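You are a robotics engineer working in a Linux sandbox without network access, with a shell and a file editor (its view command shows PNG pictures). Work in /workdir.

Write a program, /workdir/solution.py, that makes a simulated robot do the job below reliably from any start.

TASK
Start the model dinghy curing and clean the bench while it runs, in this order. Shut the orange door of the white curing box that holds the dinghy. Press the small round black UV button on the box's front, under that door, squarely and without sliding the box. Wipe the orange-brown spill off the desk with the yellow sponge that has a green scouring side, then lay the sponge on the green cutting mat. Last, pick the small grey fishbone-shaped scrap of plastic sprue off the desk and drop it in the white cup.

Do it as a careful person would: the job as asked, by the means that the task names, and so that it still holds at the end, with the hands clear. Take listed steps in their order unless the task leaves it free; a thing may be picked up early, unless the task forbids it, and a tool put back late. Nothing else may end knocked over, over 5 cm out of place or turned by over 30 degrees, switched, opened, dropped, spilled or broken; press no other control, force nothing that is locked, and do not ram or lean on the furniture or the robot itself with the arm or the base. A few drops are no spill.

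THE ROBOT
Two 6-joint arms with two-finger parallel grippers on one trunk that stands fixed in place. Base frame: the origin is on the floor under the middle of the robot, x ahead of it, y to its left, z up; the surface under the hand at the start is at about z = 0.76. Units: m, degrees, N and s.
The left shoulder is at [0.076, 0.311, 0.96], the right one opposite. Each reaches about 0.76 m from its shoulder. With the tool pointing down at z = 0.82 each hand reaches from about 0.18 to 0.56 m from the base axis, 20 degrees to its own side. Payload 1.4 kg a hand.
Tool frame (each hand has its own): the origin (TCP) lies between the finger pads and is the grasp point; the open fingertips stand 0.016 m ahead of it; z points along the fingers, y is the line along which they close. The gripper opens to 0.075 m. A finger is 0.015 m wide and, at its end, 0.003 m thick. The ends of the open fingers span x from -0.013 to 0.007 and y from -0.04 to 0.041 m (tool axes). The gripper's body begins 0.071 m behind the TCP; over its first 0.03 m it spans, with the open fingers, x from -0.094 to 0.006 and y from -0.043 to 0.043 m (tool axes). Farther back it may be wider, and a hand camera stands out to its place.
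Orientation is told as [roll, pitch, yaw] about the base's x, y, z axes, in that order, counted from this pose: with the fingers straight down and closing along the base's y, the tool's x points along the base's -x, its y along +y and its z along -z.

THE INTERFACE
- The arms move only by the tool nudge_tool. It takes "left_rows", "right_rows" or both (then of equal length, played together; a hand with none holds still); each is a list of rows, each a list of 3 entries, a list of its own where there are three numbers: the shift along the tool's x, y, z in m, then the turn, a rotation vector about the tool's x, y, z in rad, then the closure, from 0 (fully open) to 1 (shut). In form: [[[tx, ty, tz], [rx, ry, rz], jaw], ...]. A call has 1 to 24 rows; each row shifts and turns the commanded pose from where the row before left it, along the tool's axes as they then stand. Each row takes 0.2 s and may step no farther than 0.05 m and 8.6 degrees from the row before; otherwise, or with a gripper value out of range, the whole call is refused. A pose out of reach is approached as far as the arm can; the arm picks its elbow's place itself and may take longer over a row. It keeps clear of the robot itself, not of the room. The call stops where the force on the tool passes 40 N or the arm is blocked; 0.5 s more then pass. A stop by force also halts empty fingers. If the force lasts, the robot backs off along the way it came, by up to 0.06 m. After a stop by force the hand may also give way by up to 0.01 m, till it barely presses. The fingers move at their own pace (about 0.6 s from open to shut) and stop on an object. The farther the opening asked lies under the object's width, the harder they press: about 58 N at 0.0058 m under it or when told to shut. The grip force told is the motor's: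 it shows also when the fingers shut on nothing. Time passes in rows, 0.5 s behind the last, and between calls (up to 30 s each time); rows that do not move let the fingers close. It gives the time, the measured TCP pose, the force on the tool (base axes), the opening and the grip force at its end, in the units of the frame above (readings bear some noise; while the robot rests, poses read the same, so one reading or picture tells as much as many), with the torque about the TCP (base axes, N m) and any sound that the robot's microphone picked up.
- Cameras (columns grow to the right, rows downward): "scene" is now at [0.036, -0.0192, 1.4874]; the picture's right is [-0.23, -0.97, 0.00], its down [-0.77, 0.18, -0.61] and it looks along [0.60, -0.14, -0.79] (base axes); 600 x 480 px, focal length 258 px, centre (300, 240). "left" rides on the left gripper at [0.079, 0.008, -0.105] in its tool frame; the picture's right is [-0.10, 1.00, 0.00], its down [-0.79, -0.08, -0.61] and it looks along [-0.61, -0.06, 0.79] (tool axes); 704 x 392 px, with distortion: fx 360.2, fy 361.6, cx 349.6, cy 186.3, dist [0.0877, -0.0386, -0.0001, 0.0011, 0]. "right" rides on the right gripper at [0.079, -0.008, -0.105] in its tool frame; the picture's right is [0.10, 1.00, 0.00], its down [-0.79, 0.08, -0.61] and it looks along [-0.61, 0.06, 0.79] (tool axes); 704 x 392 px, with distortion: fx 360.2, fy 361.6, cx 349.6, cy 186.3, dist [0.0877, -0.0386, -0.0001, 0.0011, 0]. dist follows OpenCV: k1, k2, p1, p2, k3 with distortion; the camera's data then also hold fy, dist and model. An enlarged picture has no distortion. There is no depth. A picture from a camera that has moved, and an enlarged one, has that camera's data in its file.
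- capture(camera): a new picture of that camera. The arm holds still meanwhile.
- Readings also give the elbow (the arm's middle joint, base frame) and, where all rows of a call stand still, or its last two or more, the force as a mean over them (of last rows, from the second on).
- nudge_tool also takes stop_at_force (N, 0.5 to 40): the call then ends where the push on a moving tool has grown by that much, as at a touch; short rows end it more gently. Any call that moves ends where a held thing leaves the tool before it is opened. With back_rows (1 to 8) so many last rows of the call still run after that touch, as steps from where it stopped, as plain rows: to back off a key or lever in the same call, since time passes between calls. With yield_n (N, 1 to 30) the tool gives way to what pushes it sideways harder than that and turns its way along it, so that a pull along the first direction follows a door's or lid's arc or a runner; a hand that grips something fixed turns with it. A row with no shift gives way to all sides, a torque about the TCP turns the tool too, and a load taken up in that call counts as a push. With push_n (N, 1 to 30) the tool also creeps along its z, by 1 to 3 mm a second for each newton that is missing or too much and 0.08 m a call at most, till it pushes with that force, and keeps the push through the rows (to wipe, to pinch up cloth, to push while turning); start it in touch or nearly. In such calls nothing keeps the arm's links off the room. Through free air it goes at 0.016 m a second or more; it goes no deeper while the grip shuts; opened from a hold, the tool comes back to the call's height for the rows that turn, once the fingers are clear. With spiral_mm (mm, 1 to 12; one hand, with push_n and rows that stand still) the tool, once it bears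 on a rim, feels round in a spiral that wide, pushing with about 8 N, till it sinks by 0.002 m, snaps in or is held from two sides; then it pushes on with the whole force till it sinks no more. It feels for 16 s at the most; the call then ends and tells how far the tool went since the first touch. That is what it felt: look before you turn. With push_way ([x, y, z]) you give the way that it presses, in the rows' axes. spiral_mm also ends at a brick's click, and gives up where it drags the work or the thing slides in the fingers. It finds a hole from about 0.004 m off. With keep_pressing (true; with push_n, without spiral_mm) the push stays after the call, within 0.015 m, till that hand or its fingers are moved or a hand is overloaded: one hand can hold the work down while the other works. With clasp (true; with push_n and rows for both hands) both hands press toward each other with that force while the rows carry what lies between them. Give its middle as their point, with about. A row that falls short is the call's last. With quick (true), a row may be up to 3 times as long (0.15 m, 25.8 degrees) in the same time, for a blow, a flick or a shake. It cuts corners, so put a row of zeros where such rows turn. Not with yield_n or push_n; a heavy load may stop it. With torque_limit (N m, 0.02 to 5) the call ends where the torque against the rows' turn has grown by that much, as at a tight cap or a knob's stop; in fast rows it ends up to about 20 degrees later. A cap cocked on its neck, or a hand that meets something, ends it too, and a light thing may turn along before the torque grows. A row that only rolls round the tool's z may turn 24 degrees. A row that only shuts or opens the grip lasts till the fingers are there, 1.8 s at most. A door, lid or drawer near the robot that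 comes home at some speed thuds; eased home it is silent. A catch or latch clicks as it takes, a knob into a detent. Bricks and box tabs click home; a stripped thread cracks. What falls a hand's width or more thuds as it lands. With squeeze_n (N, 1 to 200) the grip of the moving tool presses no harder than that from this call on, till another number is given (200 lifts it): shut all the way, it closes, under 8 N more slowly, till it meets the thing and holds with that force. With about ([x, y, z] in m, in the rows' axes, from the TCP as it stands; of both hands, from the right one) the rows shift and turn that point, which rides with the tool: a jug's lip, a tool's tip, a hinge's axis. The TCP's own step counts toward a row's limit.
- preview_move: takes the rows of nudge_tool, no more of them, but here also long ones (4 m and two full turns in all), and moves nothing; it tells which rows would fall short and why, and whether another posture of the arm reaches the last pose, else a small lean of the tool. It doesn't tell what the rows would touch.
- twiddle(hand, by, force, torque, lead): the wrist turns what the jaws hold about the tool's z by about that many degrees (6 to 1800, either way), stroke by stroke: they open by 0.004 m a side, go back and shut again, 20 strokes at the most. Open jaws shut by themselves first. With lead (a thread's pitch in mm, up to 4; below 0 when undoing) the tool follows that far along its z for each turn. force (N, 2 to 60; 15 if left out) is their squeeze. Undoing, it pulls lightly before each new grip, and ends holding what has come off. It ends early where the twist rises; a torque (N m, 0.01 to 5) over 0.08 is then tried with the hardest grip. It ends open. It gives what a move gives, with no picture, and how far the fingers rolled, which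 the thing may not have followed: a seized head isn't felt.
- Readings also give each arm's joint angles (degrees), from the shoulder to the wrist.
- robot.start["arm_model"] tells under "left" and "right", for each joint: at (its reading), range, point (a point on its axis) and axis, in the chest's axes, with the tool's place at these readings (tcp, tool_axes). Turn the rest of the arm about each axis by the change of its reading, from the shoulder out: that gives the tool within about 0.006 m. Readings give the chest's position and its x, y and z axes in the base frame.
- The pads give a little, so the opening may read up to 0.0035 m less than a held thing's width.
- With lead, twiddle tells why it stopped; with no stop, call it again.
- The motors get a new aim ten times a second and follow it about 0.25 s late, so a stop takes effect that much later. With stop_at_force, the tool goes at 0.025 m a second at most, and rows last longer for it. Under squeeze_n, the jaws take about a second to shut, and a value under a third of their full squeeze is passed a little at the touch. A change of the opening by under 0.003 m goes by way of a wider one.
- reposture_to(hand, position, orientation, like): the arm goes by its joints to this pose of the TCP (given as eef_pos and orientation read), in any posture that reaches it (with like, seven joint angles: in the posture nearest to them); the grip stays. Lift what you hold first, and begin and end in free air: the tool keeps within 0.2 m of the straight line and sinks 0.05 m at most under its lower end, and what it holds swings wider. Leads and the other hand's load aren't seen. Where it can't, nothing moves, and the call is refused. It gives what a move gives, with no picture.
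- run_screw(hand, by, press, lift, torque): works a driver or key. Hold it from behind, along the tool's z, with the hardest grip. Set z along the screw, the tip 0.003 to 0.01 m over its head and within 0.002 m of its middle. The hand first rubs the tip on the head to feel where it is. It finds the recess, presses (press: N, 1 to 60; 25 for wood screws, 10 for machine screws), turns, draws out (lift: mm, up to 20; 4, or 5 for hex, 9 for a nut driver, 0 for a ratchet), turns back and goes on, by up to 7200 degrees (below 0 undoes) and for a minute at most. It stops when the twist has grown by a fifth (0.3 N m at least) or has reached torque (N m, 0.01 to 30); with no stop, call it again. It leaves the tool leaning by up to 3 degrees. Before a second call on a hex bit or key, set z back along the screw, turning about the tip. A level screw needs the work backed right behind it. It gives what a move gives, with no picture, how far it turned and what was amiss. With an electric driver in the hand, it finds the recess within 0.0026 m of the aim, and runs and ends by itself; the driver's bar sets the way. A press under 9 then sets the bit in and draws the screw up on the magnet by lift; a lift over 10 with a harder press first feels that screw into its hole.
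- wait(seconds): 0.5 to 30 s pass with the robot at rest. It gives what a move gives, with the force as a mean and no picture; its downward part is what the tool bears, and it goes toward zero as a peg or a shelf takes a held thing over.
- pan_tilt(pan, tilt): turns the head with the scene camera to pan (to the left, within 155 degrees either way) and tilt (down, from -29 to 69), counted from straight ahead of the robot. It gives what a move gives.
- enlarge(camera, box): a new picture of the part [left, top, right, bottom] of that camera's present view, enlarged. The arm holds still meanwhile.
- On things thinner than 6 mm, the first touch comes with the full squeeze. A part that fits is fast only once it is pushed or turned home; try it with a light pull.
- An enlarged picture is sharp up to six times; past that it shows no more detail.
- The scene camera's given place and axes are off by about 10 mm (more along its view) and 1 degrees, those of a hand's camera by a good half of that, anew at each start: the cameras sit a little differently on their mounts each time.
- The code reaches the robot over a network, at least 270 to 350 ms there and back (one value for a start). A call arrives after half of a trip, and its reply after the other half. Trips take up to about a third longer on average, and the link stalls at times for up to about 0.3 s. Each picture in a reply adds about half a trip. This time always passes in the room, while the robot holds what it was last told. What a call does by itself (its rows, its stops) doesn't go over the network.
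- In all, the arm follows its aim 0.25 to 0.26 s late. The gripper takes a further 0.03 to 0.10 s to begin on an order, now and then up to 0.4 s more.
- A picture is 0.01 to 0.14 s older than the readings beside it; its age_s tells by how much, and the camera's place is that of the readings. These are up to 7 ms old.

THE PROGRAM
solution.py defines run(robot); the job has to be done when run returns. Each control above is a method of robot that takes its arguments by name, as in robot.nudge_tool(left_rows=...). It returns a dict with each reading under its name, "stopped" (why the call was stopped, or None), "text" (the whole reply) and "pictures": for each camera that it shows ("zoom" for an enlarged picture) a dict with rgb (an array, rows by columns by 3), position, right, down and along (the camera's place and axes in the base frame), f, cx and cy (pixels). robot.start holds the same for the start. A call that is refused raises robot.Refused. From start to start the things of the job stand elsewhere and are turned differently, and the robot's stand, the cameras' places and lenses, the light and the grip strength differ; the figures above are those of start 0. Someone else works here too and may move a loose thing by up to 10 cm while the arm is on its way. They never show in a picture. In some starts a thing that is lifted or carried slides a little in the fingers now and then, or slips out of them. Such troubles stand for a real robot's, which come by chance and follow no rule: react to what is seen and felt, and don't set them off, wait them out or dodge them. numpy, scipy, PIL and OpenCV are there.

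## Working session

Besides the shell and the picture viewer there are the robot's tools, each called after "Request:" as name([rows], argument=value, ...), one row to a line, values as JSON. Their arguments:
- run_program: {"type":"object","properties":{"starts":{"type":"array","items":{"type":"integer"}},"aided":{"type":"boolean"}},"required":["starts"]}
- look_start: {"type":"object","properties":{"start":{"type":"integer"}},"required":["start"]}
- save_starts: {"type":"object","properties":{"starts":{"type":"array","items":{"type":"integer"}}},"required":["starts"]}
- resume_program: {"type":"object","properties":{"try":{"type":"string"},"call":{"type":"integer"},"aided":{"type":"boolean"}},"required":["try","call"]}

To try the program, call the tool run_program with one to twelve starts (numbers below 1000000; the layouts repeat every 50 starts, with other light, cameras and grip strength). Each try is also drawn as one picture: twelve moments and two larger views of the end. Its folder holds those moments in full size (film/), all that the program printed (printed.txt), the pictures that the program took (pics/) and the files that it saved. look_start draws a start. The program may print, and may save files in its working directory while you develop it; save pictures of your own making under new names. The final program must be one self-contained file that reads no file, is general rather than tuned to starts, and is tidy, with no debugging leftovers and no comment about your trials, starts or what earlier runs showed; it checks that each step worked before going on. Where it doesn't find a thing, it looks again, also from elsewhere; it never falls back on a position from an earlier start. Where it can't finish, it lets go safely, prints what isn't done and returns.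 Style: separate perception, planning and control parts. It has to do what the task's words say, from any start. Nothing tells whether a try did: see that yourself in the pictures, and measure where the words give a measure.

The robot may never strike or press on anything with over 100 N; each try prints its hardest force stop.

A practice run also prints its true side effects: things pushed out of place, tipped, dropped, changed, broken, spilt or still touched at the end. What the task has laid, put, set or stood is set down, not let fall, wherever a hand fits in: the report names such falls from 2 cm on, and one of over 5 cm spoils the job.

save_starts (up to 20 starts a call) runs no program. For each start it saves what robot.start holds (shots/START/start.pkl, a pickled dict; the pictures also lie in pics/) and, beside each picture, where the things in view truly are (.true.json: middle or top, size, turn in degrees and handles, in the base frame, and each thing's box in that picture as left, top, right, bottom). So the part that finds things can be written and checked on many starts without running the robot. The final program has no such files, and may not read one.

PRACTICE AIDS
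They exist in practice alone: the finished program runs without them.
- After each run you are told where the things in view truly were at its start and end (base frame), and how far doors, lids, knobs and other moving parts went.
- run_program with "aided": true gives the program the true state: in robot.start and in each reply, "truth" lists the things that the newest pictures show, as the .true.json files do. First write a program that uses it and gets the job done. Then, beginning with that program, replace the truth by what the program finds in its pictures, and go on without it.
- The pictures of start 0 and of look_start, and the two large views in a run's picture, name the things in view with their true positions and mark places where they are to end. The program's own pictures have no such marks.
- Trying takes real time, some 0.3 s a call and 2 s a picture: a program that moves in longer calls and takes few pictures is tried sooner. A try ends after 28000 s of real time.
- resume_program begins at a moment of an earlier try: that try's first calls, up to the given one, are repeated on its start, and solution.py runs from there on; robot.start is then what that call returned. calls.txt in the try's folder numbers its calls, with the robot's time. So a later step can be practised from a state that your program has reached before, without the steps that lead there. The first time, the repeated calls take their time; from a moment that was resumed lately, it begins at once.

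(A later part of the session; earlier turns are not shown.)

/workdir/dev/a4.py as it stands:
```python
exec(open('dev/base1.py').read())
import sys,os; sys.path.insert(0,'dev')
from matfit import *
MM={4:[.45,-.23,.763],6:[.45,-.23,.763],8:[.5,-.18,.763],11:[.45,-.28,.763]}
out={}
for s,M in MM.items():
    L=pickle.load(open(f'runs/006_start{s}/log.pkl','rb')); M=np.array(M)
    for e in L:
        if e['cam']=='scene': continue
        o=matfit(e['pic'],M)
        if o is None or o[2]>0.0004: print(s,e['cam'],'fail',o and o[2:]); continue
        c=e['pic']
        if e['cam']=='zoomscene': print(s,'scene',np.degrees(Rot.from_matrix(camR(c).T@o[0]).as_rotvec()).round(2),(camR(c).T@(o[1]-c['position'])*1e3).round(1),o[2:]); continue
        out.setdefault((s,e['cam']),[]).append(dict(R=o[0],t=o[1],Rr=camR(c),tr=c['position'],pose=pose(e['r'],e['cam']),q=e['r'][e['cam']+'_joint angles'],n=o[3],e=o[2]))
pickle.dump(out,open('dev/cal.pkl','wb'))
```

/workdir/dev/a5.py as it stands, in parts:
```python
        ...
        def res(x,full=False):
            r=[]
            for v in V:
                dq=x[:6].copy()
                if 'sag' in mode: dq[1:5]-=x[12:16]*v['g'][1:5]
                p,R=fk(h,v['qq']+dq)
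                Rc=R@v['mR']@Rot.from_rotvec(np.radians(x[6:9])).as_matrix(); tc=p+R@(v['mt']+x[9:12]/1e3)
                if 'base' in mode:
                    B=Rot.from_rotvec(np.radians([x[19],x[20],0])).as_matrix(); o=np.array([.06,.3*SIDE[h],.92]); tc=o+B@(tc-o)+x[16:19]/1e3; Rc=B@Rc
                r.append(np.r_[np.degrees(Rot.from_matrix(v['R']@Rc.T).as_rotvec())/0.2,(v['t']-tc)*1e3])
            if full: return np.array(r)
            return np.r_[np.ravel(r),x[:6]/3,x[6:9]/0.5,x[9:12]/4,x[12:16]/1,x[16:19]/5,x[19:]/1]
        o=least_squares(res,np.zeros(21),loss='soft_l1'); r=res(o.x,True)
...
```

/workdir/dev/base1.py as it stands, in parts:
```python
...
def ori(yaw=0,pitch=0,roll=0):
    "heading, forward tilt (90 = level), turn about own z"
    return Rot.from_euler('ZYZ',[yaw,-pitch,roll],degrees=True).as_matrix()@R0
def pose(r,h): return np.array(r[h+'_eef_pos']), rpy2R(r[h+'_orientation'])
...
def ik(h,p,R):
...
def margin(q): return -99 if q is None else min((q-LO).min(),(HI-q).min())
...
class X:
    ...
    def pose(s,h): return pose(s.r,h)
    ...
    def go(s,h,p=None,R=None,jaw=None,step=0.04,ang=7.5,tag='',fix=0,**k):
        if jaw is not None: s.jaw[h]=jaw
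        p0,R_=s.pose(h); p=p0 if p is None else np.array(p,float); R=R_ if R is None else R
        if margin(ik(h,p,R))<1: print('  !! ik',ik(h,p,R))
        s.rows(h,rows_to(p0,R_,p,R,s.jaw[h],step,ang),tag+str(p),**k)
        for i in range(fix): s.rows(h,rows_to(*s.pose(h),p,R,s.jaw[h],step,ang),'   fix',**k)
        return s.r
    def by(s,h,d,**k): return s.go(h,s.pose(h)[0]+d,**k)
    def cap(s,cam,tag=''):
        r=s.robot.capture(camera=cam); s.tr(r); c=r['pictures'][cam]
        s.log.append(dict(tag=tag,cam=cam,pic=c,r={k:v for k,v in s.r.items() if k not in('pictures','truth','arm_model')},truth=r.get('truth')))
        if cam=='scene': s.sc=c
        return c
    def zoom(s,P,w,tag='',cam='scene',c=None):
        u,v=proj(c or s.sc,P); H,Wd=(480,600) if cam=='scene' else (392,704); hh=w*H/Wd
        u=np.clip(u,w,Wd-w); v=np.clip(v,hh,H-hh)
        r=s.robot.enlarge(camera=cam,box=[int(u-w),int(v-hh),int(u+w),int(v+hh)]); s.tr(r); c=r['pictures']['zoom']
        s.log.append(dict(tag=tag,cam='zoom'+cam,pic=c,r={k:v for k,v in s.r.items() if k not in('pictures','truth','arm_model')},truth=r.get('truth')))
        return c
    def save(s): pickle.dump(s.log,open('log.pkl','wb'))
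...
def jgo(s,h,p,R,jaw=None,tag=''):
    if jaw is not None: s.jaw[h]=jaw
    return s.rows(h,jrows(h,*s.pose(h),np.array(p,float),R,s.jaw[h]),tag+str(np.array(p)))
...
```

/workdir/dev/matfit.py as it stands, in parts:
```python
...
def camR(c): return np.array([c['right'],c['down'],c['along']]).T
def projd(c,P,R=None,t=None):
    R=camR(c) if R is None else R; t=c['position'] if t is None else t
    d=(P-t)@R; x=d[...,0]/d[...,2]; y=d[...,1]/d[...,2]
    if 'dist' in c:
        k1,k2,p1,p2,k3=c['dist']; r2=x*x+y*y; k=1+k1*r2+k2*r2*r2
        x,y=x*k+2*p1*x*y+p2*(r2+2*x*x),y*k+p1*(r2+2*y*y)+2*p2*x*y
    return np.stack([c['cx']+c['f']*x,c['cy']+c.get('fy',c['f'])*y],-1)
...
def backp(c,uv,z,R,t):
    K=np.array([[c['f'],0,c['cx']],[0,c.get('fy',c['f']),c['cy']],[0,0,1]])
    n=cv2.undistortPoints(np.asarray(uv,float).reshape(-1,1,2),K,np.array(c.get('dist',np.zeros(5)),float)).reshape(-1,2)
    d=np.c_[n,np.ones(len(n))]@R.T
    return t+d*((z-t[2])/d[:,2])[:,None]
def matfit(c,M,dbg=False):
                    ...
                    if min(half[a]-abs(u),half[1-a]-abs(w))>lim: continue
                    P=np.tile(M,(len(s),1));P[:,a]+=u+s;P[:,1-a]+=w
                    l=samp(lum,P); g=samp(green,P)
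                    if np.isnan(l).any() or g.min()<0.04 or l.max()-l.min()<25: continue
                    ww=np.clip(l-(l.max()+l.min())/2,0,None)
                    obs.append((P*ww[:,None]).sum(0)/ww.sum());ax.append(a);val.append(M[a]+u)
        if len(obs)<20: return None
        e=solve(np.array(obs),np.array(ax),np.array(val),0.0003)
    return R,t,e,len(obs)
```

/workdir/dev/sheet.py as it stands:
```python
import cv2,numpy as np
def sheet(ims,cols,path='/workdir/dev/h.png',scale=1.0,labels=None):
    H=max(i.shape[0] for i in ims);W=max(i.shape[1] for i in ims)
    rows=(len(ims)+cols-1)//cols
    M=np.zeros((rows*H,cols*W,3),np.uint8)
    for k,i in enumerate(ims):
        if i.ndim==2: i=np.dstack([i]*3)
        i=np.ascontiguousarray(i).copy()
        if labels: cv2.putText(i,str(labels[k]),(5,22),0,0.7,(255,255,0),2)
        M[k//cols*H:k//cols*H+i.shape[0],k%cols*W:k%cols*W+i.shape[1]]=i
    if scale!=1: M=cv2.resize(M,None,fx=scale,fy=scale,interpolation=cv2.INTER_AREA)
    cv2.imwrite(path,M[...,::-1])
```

```bash
cd /workdir; python3 - <<'E'
s=open('dev/matfit.py').read()
s=s.replace("    return R,t,e,len(obs)","    return R,t,e,len(obs),projd(c,np.array(obs),R,t),np.array(ax),np.array(val)")
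open('dev/matfit.py','w').write(s)
s=open('dev/a4.py').read()
s=s.replace("print(s,e['cam'],'fail',o and o[2:]); ","").replace("o[2:]); continue","o[2:4]); out.setdefault((s,'scene'),[]).append(dict(R=o[0],t=o[1],Rr=camR(c),tr=c['position'],obs=o[4:],c={k:v for k,v in c.items() if k!='rgb'})); continue").replace("n=o[3],","n=o[3],obs=o[4:],c={k:v for k,v in c.items() if k!='rgb'},")
open('dev/a4.py','w').write(s)
E
python3 dev/a4.py >/dev/null; cat > dev/a6.py <<'E'
exec(open('dev/base1.py').read())
import sys; sys.path.insert(0,'dev')
from matfit import *
D=pickle.load(open('dev/cal.pkl','rb'))
for (s,h),V in D.items():
    def cc(v,x):
        c=dict(v['c']); k=c['f']/(360.2 if h!='scene' else 260); c['f']*=1+x[0]; c['fy']=v['c'].get('fy',v['c']['f'])*(1+x[0]); c['cx']+=x[1]*100*k; c['cy']+=x[2]*100*k; return c
    def res(x):
        r=[]
        for i,v in enumerate(V):
            y=x[3+6*i:9+6*i]; uv,ax,val=v['obs']
            Q=backp(cc(v,x),uv,.763,Rot.from_rotvec(y[:3]).as_matrix()@v['R'],v['t']+y[3:])
            r.append((Q[np.arange(len(Q)),ax]-val)/2e-4)
        return np.r_[np.concatenate(r),x[:3]/0.1]
    x0=np.zeros(3+6*len(V)); o=least_squares(res,x0,loss='soft_l1',x_scale=0.01,max_nfev=30)
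    print(s,h,'f %.3f pp'%o.x[0],(o.x[1:3]*100).round(1),'res %.3f -> %.3f'%(np.median(abs(res(x0)))*.2,np.median(abs(o.fun))*.2))
    for i,v in enumerate(V):
        y=o.x[3+6*i:9+6*i]; v['R']=Rot.from_rotvec(y[:3]).as_matrix()@v['R']; v['t']=v['t']+y[3:]
        if h=='scene': print('   ',np.degrees(Rot.from_matrix(v['Rr'].T@v['R']).as_rotvec()).round(2),(v['Rr'].T@(v['t']-v['tr'])*1e3).round(1))
pickle.dump({k:v for k,v in D.items() if k[1]!='scene'},open('dev/cal2.pkl','wb'))
E
python3 dev/a6.py; sed -i 's/cal.pkl/cal2.pkl/; s/for mode in .*/for mode in ("off+base","sag+base"):/; s/x\[16:19\]\/5/x[16:19]\/20/' dev/a5.py; python3 dev/a5.py
```

```text
4 right f -0.000 pp [-0.   0.2] res 0.080 -> 0.077
4 left f -0.010 pp [-1.3 -0.3] res 0.106 -> 0.076
4 scene f -0.021 pp [0.4 3.7] res 0.125 -> 0.123
    [-0.67 -0.1   0.01] [-0.9  7.6 57.3]
    [-0.66 -0.08 -0.02] [-0.6  7.8 57.2]
6 right f -0.000 pp [0.1 0. ] res 0.072 -> 0.070
6 left f -0.001 pp [ 0.4 -0.9] res 0.074 -> 0.072
6 scene f -0.016 pp [0.3 2.9] res 0.092 -> 0.091
    [0.18 0.23 0.86] [-2.6  8.4 17.2]
    [0.18 0.22 0.86] [-2.4  8.7 16.5]
8 right f 0.001 pp [0.  1.1] res 0.096 -> 0.090
8 left f -0.001 pp [0.  0.5] res 0.093 -> 0.093
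8 scene f -0.029 pp [0.5 5.1] res 0.132 -> 0.128
    [ 0.07 -0.14 -0.34] [ 9.5 -3.2 18.1]
    [ 0.07 -0.24 -0.31] [11.3 -3.4 16.8]
11 right f -0.000 pp [0.1 0.2] res 0.067 -> 0.066
11 left f -0.003 pp [-0.1 -1.1] res 0.108 -> 0.100
11 scene f -0.011 pp [0.4 1.8] res 0.110 -> 0.110
    [ 0.61 -0.96  0.34] [9.  6.8 8.7]
    [ 0.56 -0.91  0.33] [8.4 6.7 8.8]
4 r off+base 11 rms deg 0.12 mm 2.00 dq [ 0.1  0.1 -0.3 -2.2 -0.6  0.2] cam [  0.   -0.1  -0.2  12.    2.8 -13.4] k [-0.  0.  0. -0.] [-11.5   0.7  -0.5  -0.   -0.2]
4 r sag+base 11 rms deg 0.10 mm 2.00 dq [ 0.1 -0.1 -0.9 -2.3 -0.7  0.2] cam [  0.   -0.1  -0.2  12.    2.8 -12.8] k [0.03 0.13 0.34 0.46] [-10.9   0.9   0.2   0.1  -0.3]
4 l off+base 8 rms deg 0.57 mm 10.68 dq [ 1.6  2.1 -0.5 -2.5 -2.   1.4] cam [-0.7  0.6  0.6 -0.3 -4.5  1.5] k [ 0.  0.  0. -0.] [-13.2  -1.1  -2.8  -0.2  -1.4]
4 l sag+base 8 rms deg 0.51 mm 10.63 dq [ 2.1 -0.7 -2.  -1.8 -2.2  1. ] cam [-0.9  0.5  0.5 -0.9 -4.9  1. ] k [0.16 0.36 0.17 0.4 ] [-12.7  -6.9  -8.6  -0.1  -1.4]
6 r off+base 14 rms deg 0.13 mm 2.33 dq [ 0.4  0.  -0.1 -3.3 -1.2 -2.3] cam [  0.    0.2   0.3 -11.8  -0.1   7.2] k [-0. -0. -0. -0.] [-14.1  -0.6  -1.7   0.2  -0.1]
6 r sag+base 14 rms deg 0.11 mm 2.26 dq [ 0.5 -0.4  1.3 -3.3 -1.3 -2.4] cam [  0.1   0.2   0.3 -11.6  -0.1   7.4] k [ 0.03 -0.22  0.38  0.47] [-12.7  -1.2  -1.6   0.2  -0.2]
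6 l off+base 11 rms deg 0.60 mm 3.94 dq [-0.4  0.3 -0.2 -0.   0.1  2.3] cam [ 0.6 -0.3 -0.4  1.   1.9 -1.3] k [-0. -0. -0. -0.] [ 0.1  5.9  1.   0.4 -0.8]
6 l sag+base 11 rms deg 0.62 mm 3.95 dq [-0.4 -0.2 -1.5  0.3  0.1  2.3] cam [ 0.6 -0.3 -0.4  1.   1.9 -1.9] k [ 0.03  0.23 -0.18 -0.18] [ 0.7  4.8 -0.6  0.4 -0.8]
8 r off+base 7 rms deg 0.20 mm 0.90 dq [-0.4  0.8 -0.7  5.6  0.4  1.7] cam [-0.2  0.1 -0.   1.2  2.   0.6] k [-0.  0.  0. -0.] [18.9  1.3 -5.8 -0.1 -0.6]
8 r sag+base 7 rms deg 0.16 mm 0.91 dq [-0.5  1.2 -0.9  5.6  0.3  1.7] cam [-0.3  0.1 -0.   1.3  1.9  1.1] k [-0.04 -0.03  0.57  0.3 ] [17.9  1.6 -5.4 -0.1 -0.5]
8 l off+base 3 rms deg 0.09 mm 3.84 dq [-0.7  2.4  0.2 -1.8  1.9 -2.1] cam [-0.2 -0.3 -0.2 -3.4  0.6 -3.5] k [-0.  0.  0.  0.] [-2.9  5.6  7.3 -0.3  0.6]
8 l sag+base 3 rms deg 0.09 mm 3.68 dq [-0.8  3.9 -0.1 -1.8  1.9 -2. ] cam [-0.2 -0.3 -0.2 -3.8 -0.  -3. ] k [-0.1   0.   -0.31 -0.07] [-3.4  7.7  9.2 -0.2  0.6]
11 r off+base 8 rms deg 0.14 mm 1.93 dq [ 0.5 -0.6 -0.1 -0.2 -1.8  2. ] cam [ 0.1 -0.3 -0.1 -4.3 -6.   8.9] k [-0.  0. -0. -0.] [-1.8  4.3 -5.2  0.1 -0.1]
11 r sag+base 8 rms deg 0.09 mm 1.81 dq [ 0.5 -0.7  0.2 -0.8 -1.8  2. ] cam [ 0.1 -0.3 -0.1 -4.1 -5.6  9.2] k [0.05 0.06 1.08 0.47] [-0.8  4.3 -2.6  0.1 -0.4]
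11 l off+base 9 rms deg 0.09 mm 2.28 dq [-0.1  0.3  0.9  0.3  0.5  0.1] cam [ 0.6  0.4  0.4  0.8 -1.6 -6.7] k [-0.  0.  0. -0.] [ 3.1 -0.7  3.9  0.3 -0.7]
11 l sag+base 9 rms deg 0.08 mm 2.23 dq [-0.2 -0.4  0.8  0.3  0.6  0.2] cam [ 0.6  0.4  0.4  0.7 -1.4 -7. ] k [0.03 0.05 0.04 0.  ] [ 4.1 -1.2  3.   0.3 -0.7]
```

```bash
cd /workdir; cat > dev/a7.py <<'E'
exec(open('dev/base1.py').read())
import sys; sys.path.insert(0,'dev')
from sheet import sheet
ims=[]
for s in range(0,16):
    d=pickle.load(open(f'shots/{s}/start.pkl','rb'))
    im=d['pictures']['right']['rgb'][100:200,200:520]
    ims.append(cv2.resize(im,None,fx=1.5,fy=1.5,interpolation=cv2.INTER_CUBIC))
sheet(ims,4)
E
python3 dev/a7.py
```

```text
(no output)
```

View /workdir/dev/h.png

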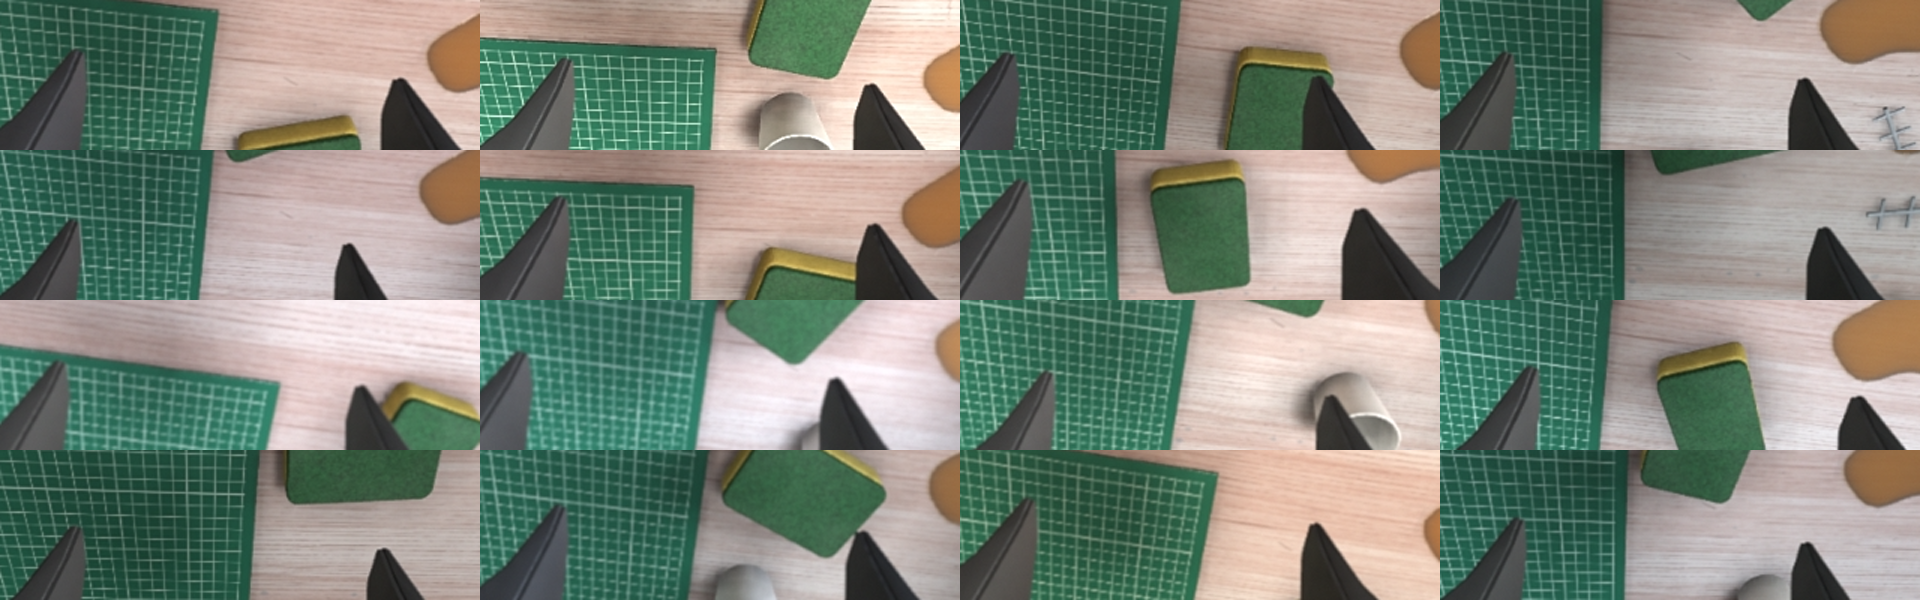

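```bash
cd /workdir; cat > dev/tips.py <<'E'
def find_tips(rgb):
    im=cv2.GaussianBlur(rgb.astype(np.float32),(0,0),0.7)
    back=im[...,1]+1.5*np.clip(im[...,1]-im[...,0],0,None)+np.clip(im[...,0]-im[...,2]-15,0,None)
    out=[]
    for l,r in ((190,340),(370,520)):
        w=back[90:230,l:r]
        thr=(np.percentile(w[100:],10)+np.percentile(w[:40],40))/2
        thr=max(thr,0.62*np.percentile(w[:40],40))
        m=cv2.morphologyEx((w<thr).astype(np.uint8),cv2.MORPH_OPEN,np.ones((3,3),np.uint8))
        n,lab,st,_=cv2.connectedComponentsWithStats(m)
        k=[i for i in range(1,n) if st[i,1]+st[i,3]==w.shape[0]]
        if not k: return None
        i=max(k,key=lambda i:st[i,4]); top=st[i,1]
        ys,xs=np.nonzero((lab==i)[:top+6])
        out.append((l+xs.mean()+.5,90+top+6-len(xs)/8.))
    return np.array(out)
def norm_rays(c,uv):
    K=np.array([[c['f'],0,c['cx']],[0,c.get('fy',c['f']),c['cy']],[0,0,1]])
    n=cv2.undistortPoints(np.asarray(uv,float).reshape(-1,1,2),K,np.array(c.get('dist',np.zeros(5)),float)).reshape(-1,2)
    d=np.c_[n,np.ones(len(n))]@np.array([c['right'],c['down'],c['along']])
    return d/np.linalg.norm(d,axis=1,keepdims=True)
E
cat > dev/a7.py <<'E'
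exec(open('dev/base1.py').read());exec(open('dev/tips.py').read())
import sys; sys.path.insert(0,'dev')
from sheet import sheet
ims=[];A={'left':[],'right':[]}
for h in A:
  for s in range(0,40):
    d=pickle.load(open(f'shots/{s}/start.pkl','rb')); c=d['pictures'][h]
    if h=='left' and d['left_eef_pos'][1]>0.3: continue
    t=find_tips(c['rgb'])
    if t is None: print(s,None); continue
    p,R=pose(d,h); rays=norm_rays(c,t)@R; o=R.T@(c['position']-p)
    # depths for separation 0.078 along y
    k,res,_,_=np.linalg.lstsq(np.c_[-rays[0],rays[1]],np.array([0,0.078,0]),rcond=None)
    mid=o+(k[0]*rays[0]+k[1]*rays[1])/2
    print(h,s,t.round(1).ravel(),(mid*1e3).round(1),'res',np.sqrt(res[0]*1e6).round(2))
    A[h].append(mid)
    im=c['rgb'].copy()
    for u in t: cv2.circle(im,(int(u[0]),int(u[1])),1,(255,0,0),-1)
    ims.append(im[100:200,200:520])
  print(h,np.median(A[h],0),np.std(A[h],0))
sheet(ims,6)
E
python3 dev/a7.py
```

```text
left 2 [266.5 150.2 462.6 133.6] [ 5.1  5.6 22. ] res 0.19
left 4 [244.7 157.9 454.5 143.4] [ 7.8  0.3 11. ] res 1.17
left 5 [237.3 157.1 463.8 137. ] [14.   0.6  3.8] res 0.18
left 6 [249.7 155.4 444.7 141.4] [ 2.8 -1.9 20.6] res 0.93
left 9 [266.5 147.2 469.7 129.6] [ 8.   7.7 18.5] res 0.01
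left 10 [230.  165.1 447.9 150.9] [ 9.1 -3.9  6. ] res 1.38
left 13 [248.9 157.9 436.8 140.6] [ 0.1 -3.4 24.4] res 0.69
left 17 [235.1 155.4 435.1 139.5] [ 5.8 -5.4 17.2] res 0.44
left 18 [255.3 161.5 447.4 147. ] [-0.1 -0.3 21. ] res 0.65
left 19 [238.9 153.9 456.9 137.9] [11.7  0.   8.3] res 0.92
left 20 [239.8 137.6 447.7 118.8] [14.  -1.9 17. ] res 0.28
left 27 [234.1 166.  451.7 147.1] [ 9.2 -2.4  5.6] res 0.32
left 28 [260.  161.4 461.6 147.1] [ 2.9  3.8 15.6] res 1.01
left 32 [240.4 168.1 454.7 151.1] [ 6.5 -1.   6.3] res 0.34
left 35 [247.2 157.5 450.5 142. ] [ 5.4 -0.6 14.7] res 0.63
left 38 [251.5 161.8 455.4 143.9] [ 5.   1.  13.9] res 0.1
left [ 0.0061 -0.0005  0.0151] [0.0041 0.0033 0.0064]
right 0 [250.4 131.8 466.7 150.4] [12.8  3.8  7.4] res 0.07
right 1 [256.2 138.6 460.9 155.4] [ 7.5  1.9 12.4] res 0.17
right 2 [231.3 133.8 439.2 148.6] [10.6 -6.  13.2] res 1.04
right 3 [243.4 133.9 443.1 151.6] [ 7.2 -3.  16.8] res 0.3
right 4 [247.5 146.8 432.6 162.2] [-6.1 -2.1 26.8] res 0.15
right 5 [252.3 130.8 463.1 148. ] [11.8  1.4 11.2] res 0.16
right 6 [239.4 118.5 468.1 136.9] [18.5 -0.2  4.6] res 0.51
right 7 [247.1 131.  456.6 150.8] [11.2  1.4 11.6] res 0.76
right 8 [238.  140.1 454.4 150.6] [11.  -0.3  7.1] res 2.83
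right 9 [225.9 133.  437.4 152. ] [ 8.9 -5.7 10.7] res 0.23
right 10 [257.  147.4 451.6 143.1] [ 5.5  1.3 18.7] res 8.1
right 11 [259.6 143.5 479.  162.5] [9.9 5.9 3.3] res 0.23
right 12 [249.3 149.6 455.8 165.5] [3.6 1.3 9.4] res 0.37
right 13 [251.8 136.4 455.1 153.1] [ 6.2  1.3 14.1] res 0.31
right 14 [244.7 131.1 437.5 148. ] [ 4.  -3.7 22.1] res 0.12
right 15 [250.4 145.8 444.7 161.2] [ 1.8  0.8 17.7] res 0.35
right 16 [261.8 134.8 476.4 150.2] [12.2  7.7  8.2] res 0.95
right 17 [245.4 138.  446.3 154.6] [ 6.3 -0.4 15.5] res 0.02
right 18 [255.3 134.  447.1 148.6] [ 3.2  0.2 22.3] res 0.71
right 19 [258.1 141.  456.9 158.2] [ 3.5  3.6 15.4] res 0.31
right 20 [247.3 150.4 448.6 164.5] [ 2.4 -1.2 12.5] res 0.88
right 21 [248.1 122.9 447.3 140.4] [ 9.5 -2.2 20.1] res 0.03
right 22 [252.9 118.  458.8 135.9] [12.3  1.2 16.8] res 0.07
right 23 [245.1 131.9 447.7 151.2] [ 7.9 -0.4 15.5] res 0.92
right 24 [243.1 123.  429.1 142. ] [ 4.5 -5.7 28.6] res 1.22
right 25 [251.5 132.8 450.  146.4] [ 8.4  0.3 18.2] res 1.26
right 26 [237.5 141.1 447.2 158.1] [ 6.4 -1.9  9.4] res 0.36
right 27 [239.5 113.6 448.1 134.4] [17.1 -3.4 17. ] res 0.79
right 28 [224.8 127.  434.4 146.2] [10.3 -9.  12.6] res 0.42
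right 29 [247.1 131.2 444.6 148.4] [ 6.7 -2.9 19.1] res 0.03
right 30 [224.4 122.  461.3 145. ] [20.8 -3.7 -0.4] res 0.73
right 31 [261.2 153.6 457.9 169.2] [ 0.7  5.6 13.9] res 0.14
right 32 [237.5 124.4 454.4 144.5] [13.9 -3.   9.1] res 0.53
right 33 [241.6 143.5 444.8 160.2] [ 5.4 -1.3 12.5] res 0.05
right 34 [243.  143.5 453.2 162.1] [ 7.8 -1.7  8.5] res 0.28
right 35 [249.8 135.4 437.  150.2] [ 0.9 -2.5 24.9] res 0.41
right 36 [243.1 159.8 450.4 174.1] [ 2.  -1.7  6.8] res 0.91
right 37 [245.3 164.6 443.9 181.9] [-4.6 -1.4 10.1] res 0.65
right 38 [259.  146.4 457.3 159.8] [ 3.9  2.4 15.1] res 1.01
right 39 [250.2 134.9 446.2 150.6] [ 5.2  0.6 19.1] res 0.52
right [ 0.007  -0.0004  0.0136] [0.0055 0.0033 0.0062]
```

View /workdir/dev/h.png

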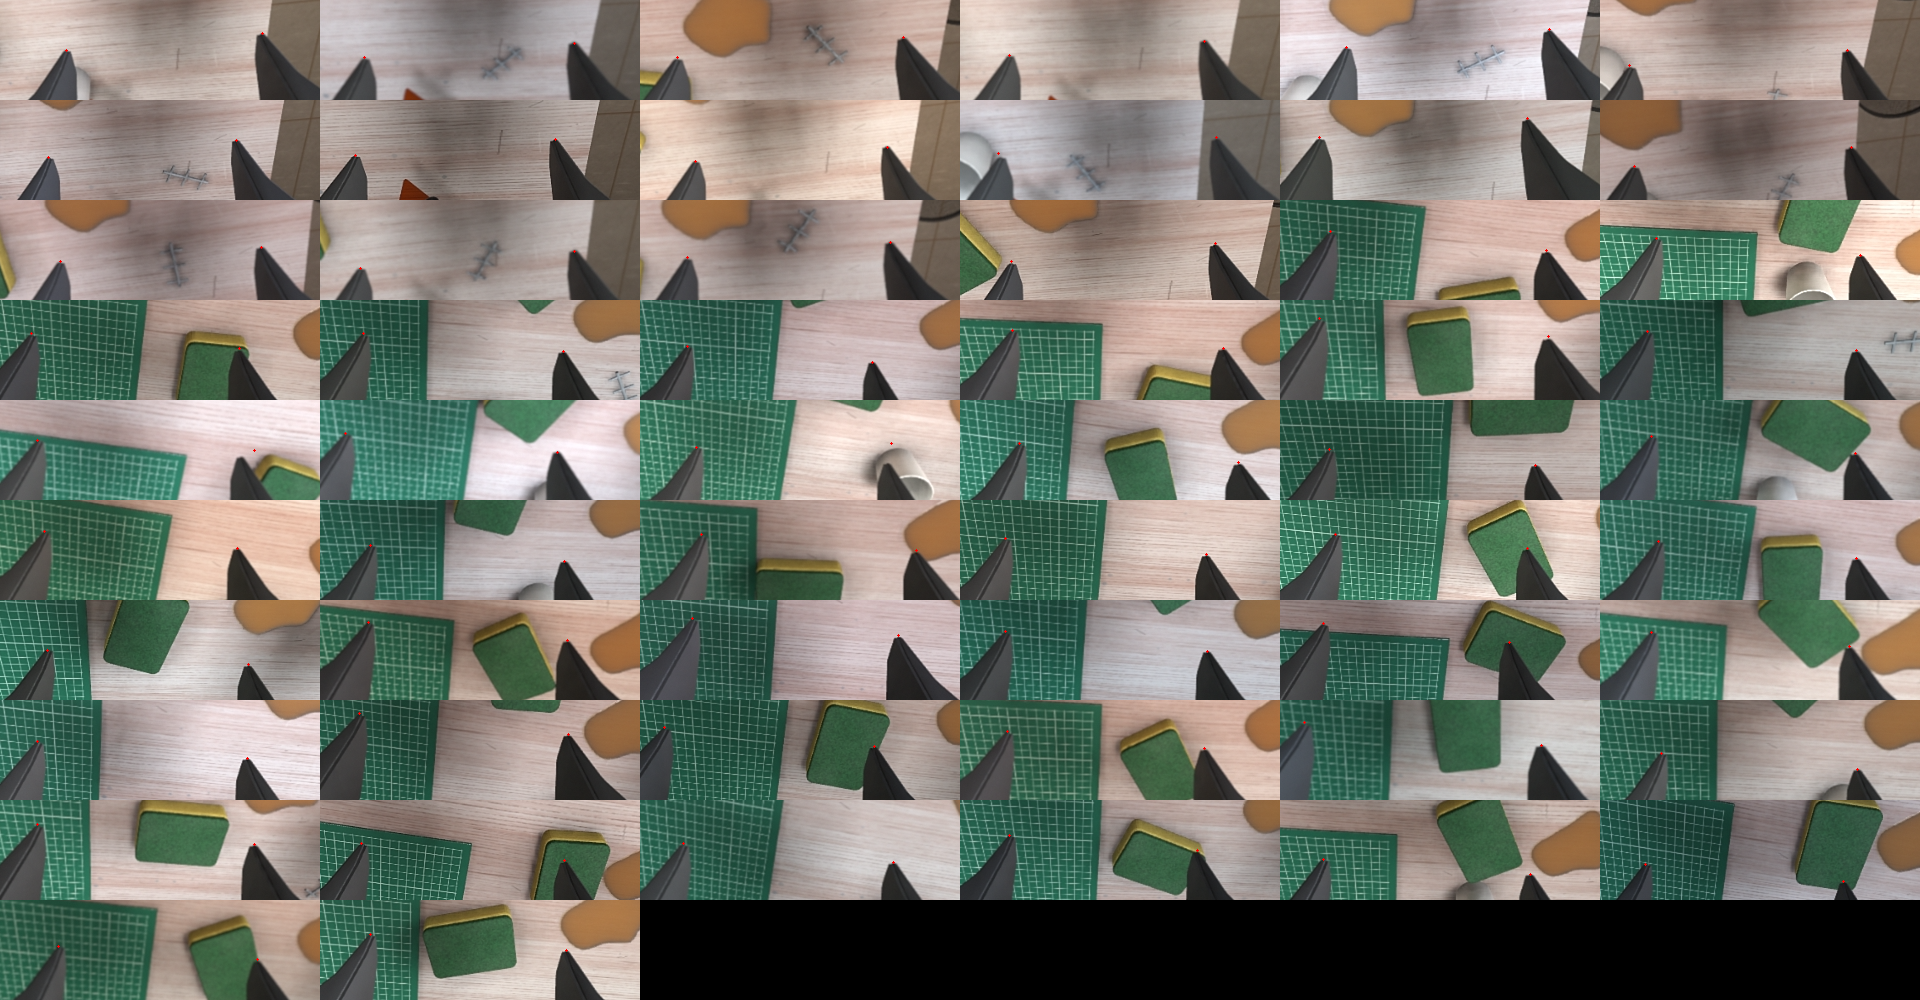

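```bash
cd /workdir; cat > dev/k1.py <<'E'
exec(open('dev/base1.py').read())
for b in ([.598,.155],[.598,.055],[.698,.155],[.698,.055]):
  for roll in (90,-90):
    for t in (15,20,25):
        R=ori(0,90-t,roll); o=[]
        for so in (0,0.03,0.06):
            p=np.r_[b,.787]-[so,0,0]-R@[.005,0,.016]; q=ik('left',p,R); o.append(round(margin(q)))
        print(b,roll,t,'camera y',(R@[.079,0,0])[1].round(2),o,q.round())
E
python3 dev/k1.py
cat > dev/e4.py <<'E'
TIP=np.array([.005,0,.016])
def run(robot):
    x=X(robot); h='left'
    x.jgo('right',[0.2,-0.52,1.0],ori(-40))
    x.r=robot.pan_tilt(pan=10,tilt=52); x.cap('scene')
    D=x.T['curing box door']; piv=np.array(D['pivot']); B=piv+[0.001,-0.166,-0.073]
    x.zoom(piv+[0,-.1,0],60,'box')
    def at(a,off=0,z=0.925,r=0.13):
        a=np.radians(a); return np.r_[piv[:2]+r*np.array([-np.sin(a),-np.cos(a)])+(off+0.003)*np.array([-np.cos(a),np.sin(a)]),z]
    R=ori(-25,55)
    x.jgo(h,at(50,0.05,1.0)-R@TIP,R); x.cap(h,'door0')
    x.go(h,at(50,0.04)-R@TIP,R,jaw=1); x.cap(h,'door0')
    for a in (45,35,25,15,10,7,5,4,3,2,1,0,-1):
        R=ori(-10-0.3*a,55)
        x.go(h,at(a)-R@TIP,R,step=0.008,tag=str(a)); x.cap('scene'); print('   door',x.T['curing box door']['now'],x.T['curing box door']['pivot'])
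    x.cap(h,'shut')
    x.by(h,[-0.05,0,0]); x.zoom(piv+[0,-.1,0],60,'box'); x.cap(h,'shut')
    R=ori(0,55,0); x.go(h,B+[-0.08,0.03,0.09]-R@TIP,R); x.cap(h,'pre')
    R=ori(0,60,90); x.jgo(h,B+[-0.08,0.03,0.09]-R@TIP,R); x.cap(h,'pre')
    x.save()
E
cat dev/base1.py dev/e4.py > solution.py
```

```text
[0.598, 0.155] 90 15 camera y -0.08 [13, 7, 1] [-18.  56. 136. -87.  17.  95.]
[0.598, 0.155] 90 20 camera y -0.08 [23, 17, 11] [-17.  51. 137. -77.  16.  96.]
[0.598, 0.155] 90 25 camera y -0.08 [22, 21, 21] [-17.  46. 136. -66.  15.  97.]
[0.598, 0.155] -90 15 camera y 0.08 [22, 17, 13] [-33.  57. 126. -75.  31. -81.]
[0.598, 0.155] -90 20 camera y 0.08 [32, 27, 23] [-32.  52. 126. -65.  30. -78.]
[0.598, 0.155] -90 25 camera y 0.08 [40, 37, 33] [-32.  48. 126. -55.  29. -75.]
[0.598, 0.055] 90 15 camera y -0.08 [20, 18, 13] [-33.  57. 126. -75.  32. 100.]
[0.598, 0.055] 90 20 camera y -0.08 [18, 17, 16] [-33.  52. 126. -65.  30. 102.]
[0.598, 0.055] 90 25 camera y -0.08 [15, 14, 13] [-32.  48. 125. -55.  29. 105.]
[0.598, 0.055] -90 15 camera y 0.08 [36, 32, 29] [-44.  60. 109. -59.  42. -76.]
[0.598, 0.055] -90 20 camera y 0.08 [43, 42, 39] [-44.  57. 109. -49.  41. -72.]
[0.598, 0.055] -90 25 camera y 0.08 [46, 48, 49] [-43.  53. 108. -39.  38. -68.]
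[0.698, 0.155] 90 15 camera y -0.08 [25, 25, 21] [-13.  61. 112. -67.  13.  94.]
[0.698, 0.155] 90 20 camera y -0.08 [24, 24, 23] [-13.  57. 112. -58.  12.  95.]
[0.698, 0.155] 90 25 camera y -0.08 [23, 23, 22] [-13.  54. 110. -49.  12.  96.]
[0.698, 0.155] -90 15 camera y 0.08 [34, 34, 29] [-26.  64. 102. -59.  25. -83.]
[0.698, 0.155] -90 20 camera y 0.08 [36, 37, 37] [-26.  60. 102. -50.  24. -81.]
[0.698, 0.155] -90 25 camera y 0.08 [38, 38, 39] [-25.  57. 100. -41.  23. -79.]
[0.698, 0.055] 90 15 camera y -0.08 [22, 21, 21] [-26.  64. 102. -59.  25.  97.]
[0.698, 0.055] 90 20 camera y -0.08 [20, 19, 19] [-26.  60. 102. -50.  24.  99.]
[0.698, 0.055] 90 25 camera y -0.08 [18, 17, 17] [-25.  57. 100. -40.  23. 101.]
[0.698, 0.055] -90 15 camera y 0.08 [37, 38, 39] [-36.  70.  85. -46.  35. -79.]
[0.698, 0.055] -90 20 camera y 0.08 [40, 41, 42] [-36.  67.  84. -37.  33. -76.]
[0.698, 0.055] -90 25 camera y 0.08 [43, 44, 45] [-35.  65.  82. -27.  32. -73.]
```

Request:
run_program(starts=[37], aided=true)

```text
start 37: the program ran to its end; ended at 42 s after 42 calls; force stops 0; side effects: sponge was laid on the spill, not wiped over it; picture: runs/007_start37/film.png
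truly, at the start (base frame, m): curing box door middle [0.566, 0.204, 0.881], turned to 50.0 degrees (shut 0.0, open 110.0); curing box start button middle [0.648, 0.105, 0.787], slid to -0.0 (shut 0.0, open 0.002); sponge middle [0.359, 0.029, 0.776]; work mat top [0.45, -0.23, 0.763], turned -90.0 degrees; scrap sprue middle [0.382, 0.218, 0.762], turned -156.0 degrees; mixing cup middle [0.6, -0.07, 0.79], turned 34.0 degrees; work mat middle [0.45, -0.23, 0.761], turned -90.0 degrees
truly, at the end (base frame, m): curing box door middle [0.646, 0.166, 0.881], turned to 0.0 degrees (shut 0.0, open 110.0); curing box start button middle [0.648, 0.105, 0.787], slid to -0.0 (shut 0.0, open 0.002); sponge middle [0.359, 0.029, 0.776]; work mat top [0.45, -0.23, 0.763], turned -90.0 degrees; scrap sprue middle [0.382, 0.218, 0.762], turned -156.0 degrees; mixing cup middle [0.6, -0.07, 0.79], turned 34.0 degrees; curing box middle [0.74, 0.17, 0.855], turned -90.0 degrees; parts scale middle [0.83, -0.04, 0.769], turned -90.0 degrees; resin crane middle [0.848, -0.049, 0.813], turned -90.0 degrees; work mat middle [0.45, -0.23, 0.761], turned -90.0 degrees; battery charger middle [0.77, -0.19, 0.783], turned -90.0 degrees; curing box plug middle [0.973, 0.09, 0.822], turned -90.0 degrees; spare rudder middle [0.4, -0.83, 0.762], turned -90.0 degrees
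truly, parts that move: curing box door turns from 0 (shut) to 110 (open) degrees: 50 at the start, -0 to 50 on the way, 0 at the end; curing box start button slides from 0 (shut) to 2 (open) mm: -0 at the start, -0 to -0 on the way, -0 at the end; parts scale tare button slides from 0 (shut) to 2 (open) mm: -0 at the start, -0 to -0 on the way, -0 at the end; charger start button slides from 0 (shut) to 2 (open) mm: -0 at the start, -0 to -0 on the way, -0 at the end
.5] gap 0.0748 0.0  
[0.5041 0.2324 1.0133] l t 8.8 [0.5049, 0.2325, 1.0123] [0.7, -54.8, -25.4] F [3.0, -0.1, 2.7] gap 0.0751 0.0  
[0.5105 0.2247 0.9383] l t 11.0 [0.509, 0.2257, 0.9466] [-0.1, -55.6, -25.2] F [0.0, 0.6, 1.5] gap 0.0 36.0  
45[0.5436 0.1853 0.9383] l t 13.7 [0.5402, 0.1865, 0.9311] [-1.0, -54.3, -22.8] F [-4.9, 1.3, -0.3] gap 0.0 35.7  
   door 45.2 [0.647, 0.271, 0.86]
35[0.5604 0.1698 0.9383] l t 15.9 [0.562, 0.1688, 0.938] [0.4, -55.3, -20.7] F [-9.1, 2.2, -1.3] gap 0.0 35.6  
   door 33.3 [0.647, 0.271, 0.86]
25[0.5796 0.1575 0.9383] l t 17.9 [0.5811, 0.1579, 0.9402] [0.1, -55.3, -17.9] F [-4.9, 2.2, -1.4] gap 0.0 36.1  
   door 24.5 [0.647, 0.271, 0.86]
15[0.6005 0.1488 0.9383] l t 19.8 [0.6005, 0.1494, 0.9404] [0.3, -55.2, -14.4] F [-7.5, 3.5, -0.5] gap 0.0 35.8  
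   door 15.4 [0.647, 0.271, 0.86]
10[0.6115 0.1458 0.9383] l t 21.4 [0.6116, 0.1454, 0.94] [-0.2, -55.3, -13.0] F [-9.0, 3.1, -0.7] gap 0.0 35.7  
   door 10.2 [0.647, 0.271, 0.86]
7[0.6182 0.1445 0.9383] l t 22.9 [0.6189, 0.1437, 0.9397] [0.0, -55.3, -12.2] F [-0.4, 1.0, 0.0] gap 0.0 36.4  
   door 6.8 [0.647, 0.271, 0.86]
5[0.6226 0.1438 0.9383] l t 24.4 [0.6222, 0.1436, 0.9386] [-0.3, -54.7, -11.1] F [-5.6, 1.2, -0.7] gap 0.0 35.8  
   door 4.9 [0.647, 0.271, 0.86]
4[0.6249 0.1435 0.9383] l t 25.9 [0.623, 0.1434, 0.9331] [0.0, -54.1, -11.3] F [-7.0, 2.0, -1.7] gap 0.0 36.4  
   door 4.8 [0.647, 0.271, 0.86]
3[0.6271 0.1433 0.9383] l t 27.4 [0.6256, 0.1439, 0.9369] [0.2, -54.8, -10.9] F [-6.0, 2.6, -1.4] gap 0.0 35.9  
   door 3.7 [0.647, 0.271, 0.86]
2[0.6294 0.1431 0.9383] l t 29.0 [0.6304, 0.1425, 0.9392] [0.1, -55.2, -10.9] F [-7.0, 2.0, -1.7] gap 0.0 36.1  
   door 1.6 [0.647, 0.271, 0.86]
1[0.6317 0.1429 0.9383] l t 30.7 [0.6327, 0.1431, 0.9395] [-0.3, -55.2, -10.0] F [-11.3, 3.1, -1.8] gap 0.0 35.5  
   door 0.9 [0.647, 0.271, 0.86]
0[0.6339 0.1428 0.9383] l t 32.2 [0.6337, 0.1423, 0.9394] [-0.3, -55.3, -10.0] F [-4.7, 1.2, -0.1] gap 0.0 35.9  ['heard: thud']
   door 0.4 [0.647, 0.271, 0.86]
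-1[0.6362 0.1427 0.9383] l t 33.7 [0.6347, 0.1424, 0.9396] [0.0, -54.9, -9.6] F [-8.6, 3.7, -0.2] gap 0.0 36.2  
   door -0.0 [0.647, 0.271, 0.86]
[0.5847 0.1424 0.9396] l t 35.9 [0.5888, 0.1435, 0.9289] [0.5, -53.9, -9.9] F [6.2, -1.7, -0.7] gap 0.0 36.0  
[0.5578 0.135  0.8903] l t 38.1 [0.5561, 0.1345, 0.8894] [0.5, -54.9, -0.2] F [-1.5, 2.0, -1.5] gap 0.0 36.5  
[0.5541 0.14   0.885 ] l t 41.6 [0.5543, 0.137, 0.8841] [-59.9, -0.3, 90.0] F [3.1, -1.0, -2.6] gap 0.0 35.5
```

```bash
cd /workdir; cat > dev/show.py <<'E'
import sys,pickle; sys.path.insert(0,'/workdir/dev')
from sheet import sheet
L=pickle.load(open(f'/workdir/runs/{sys.argv[1]}/log.pkl','rb'))
tags=sys.argv[2].split(','); cols=int(sys.argv[3]) if len(sys.argv)>3 else 3; sc=float(sys.argv[4]) if len(sys.argv)>4 else 1
S=[(i,e) for i,e in enumerate(L) if e['tag'] in tags or str(i) in tags]
sheet([e['pic']['rgb'] for i,e in S],cols,scale=sc,labels=[f"{i} {e['tag']}" for i,e in S])
E
python3 dev/show.py 007_start37 box,door0,shut,pre 3 0.8
```

```text
(no output)
```

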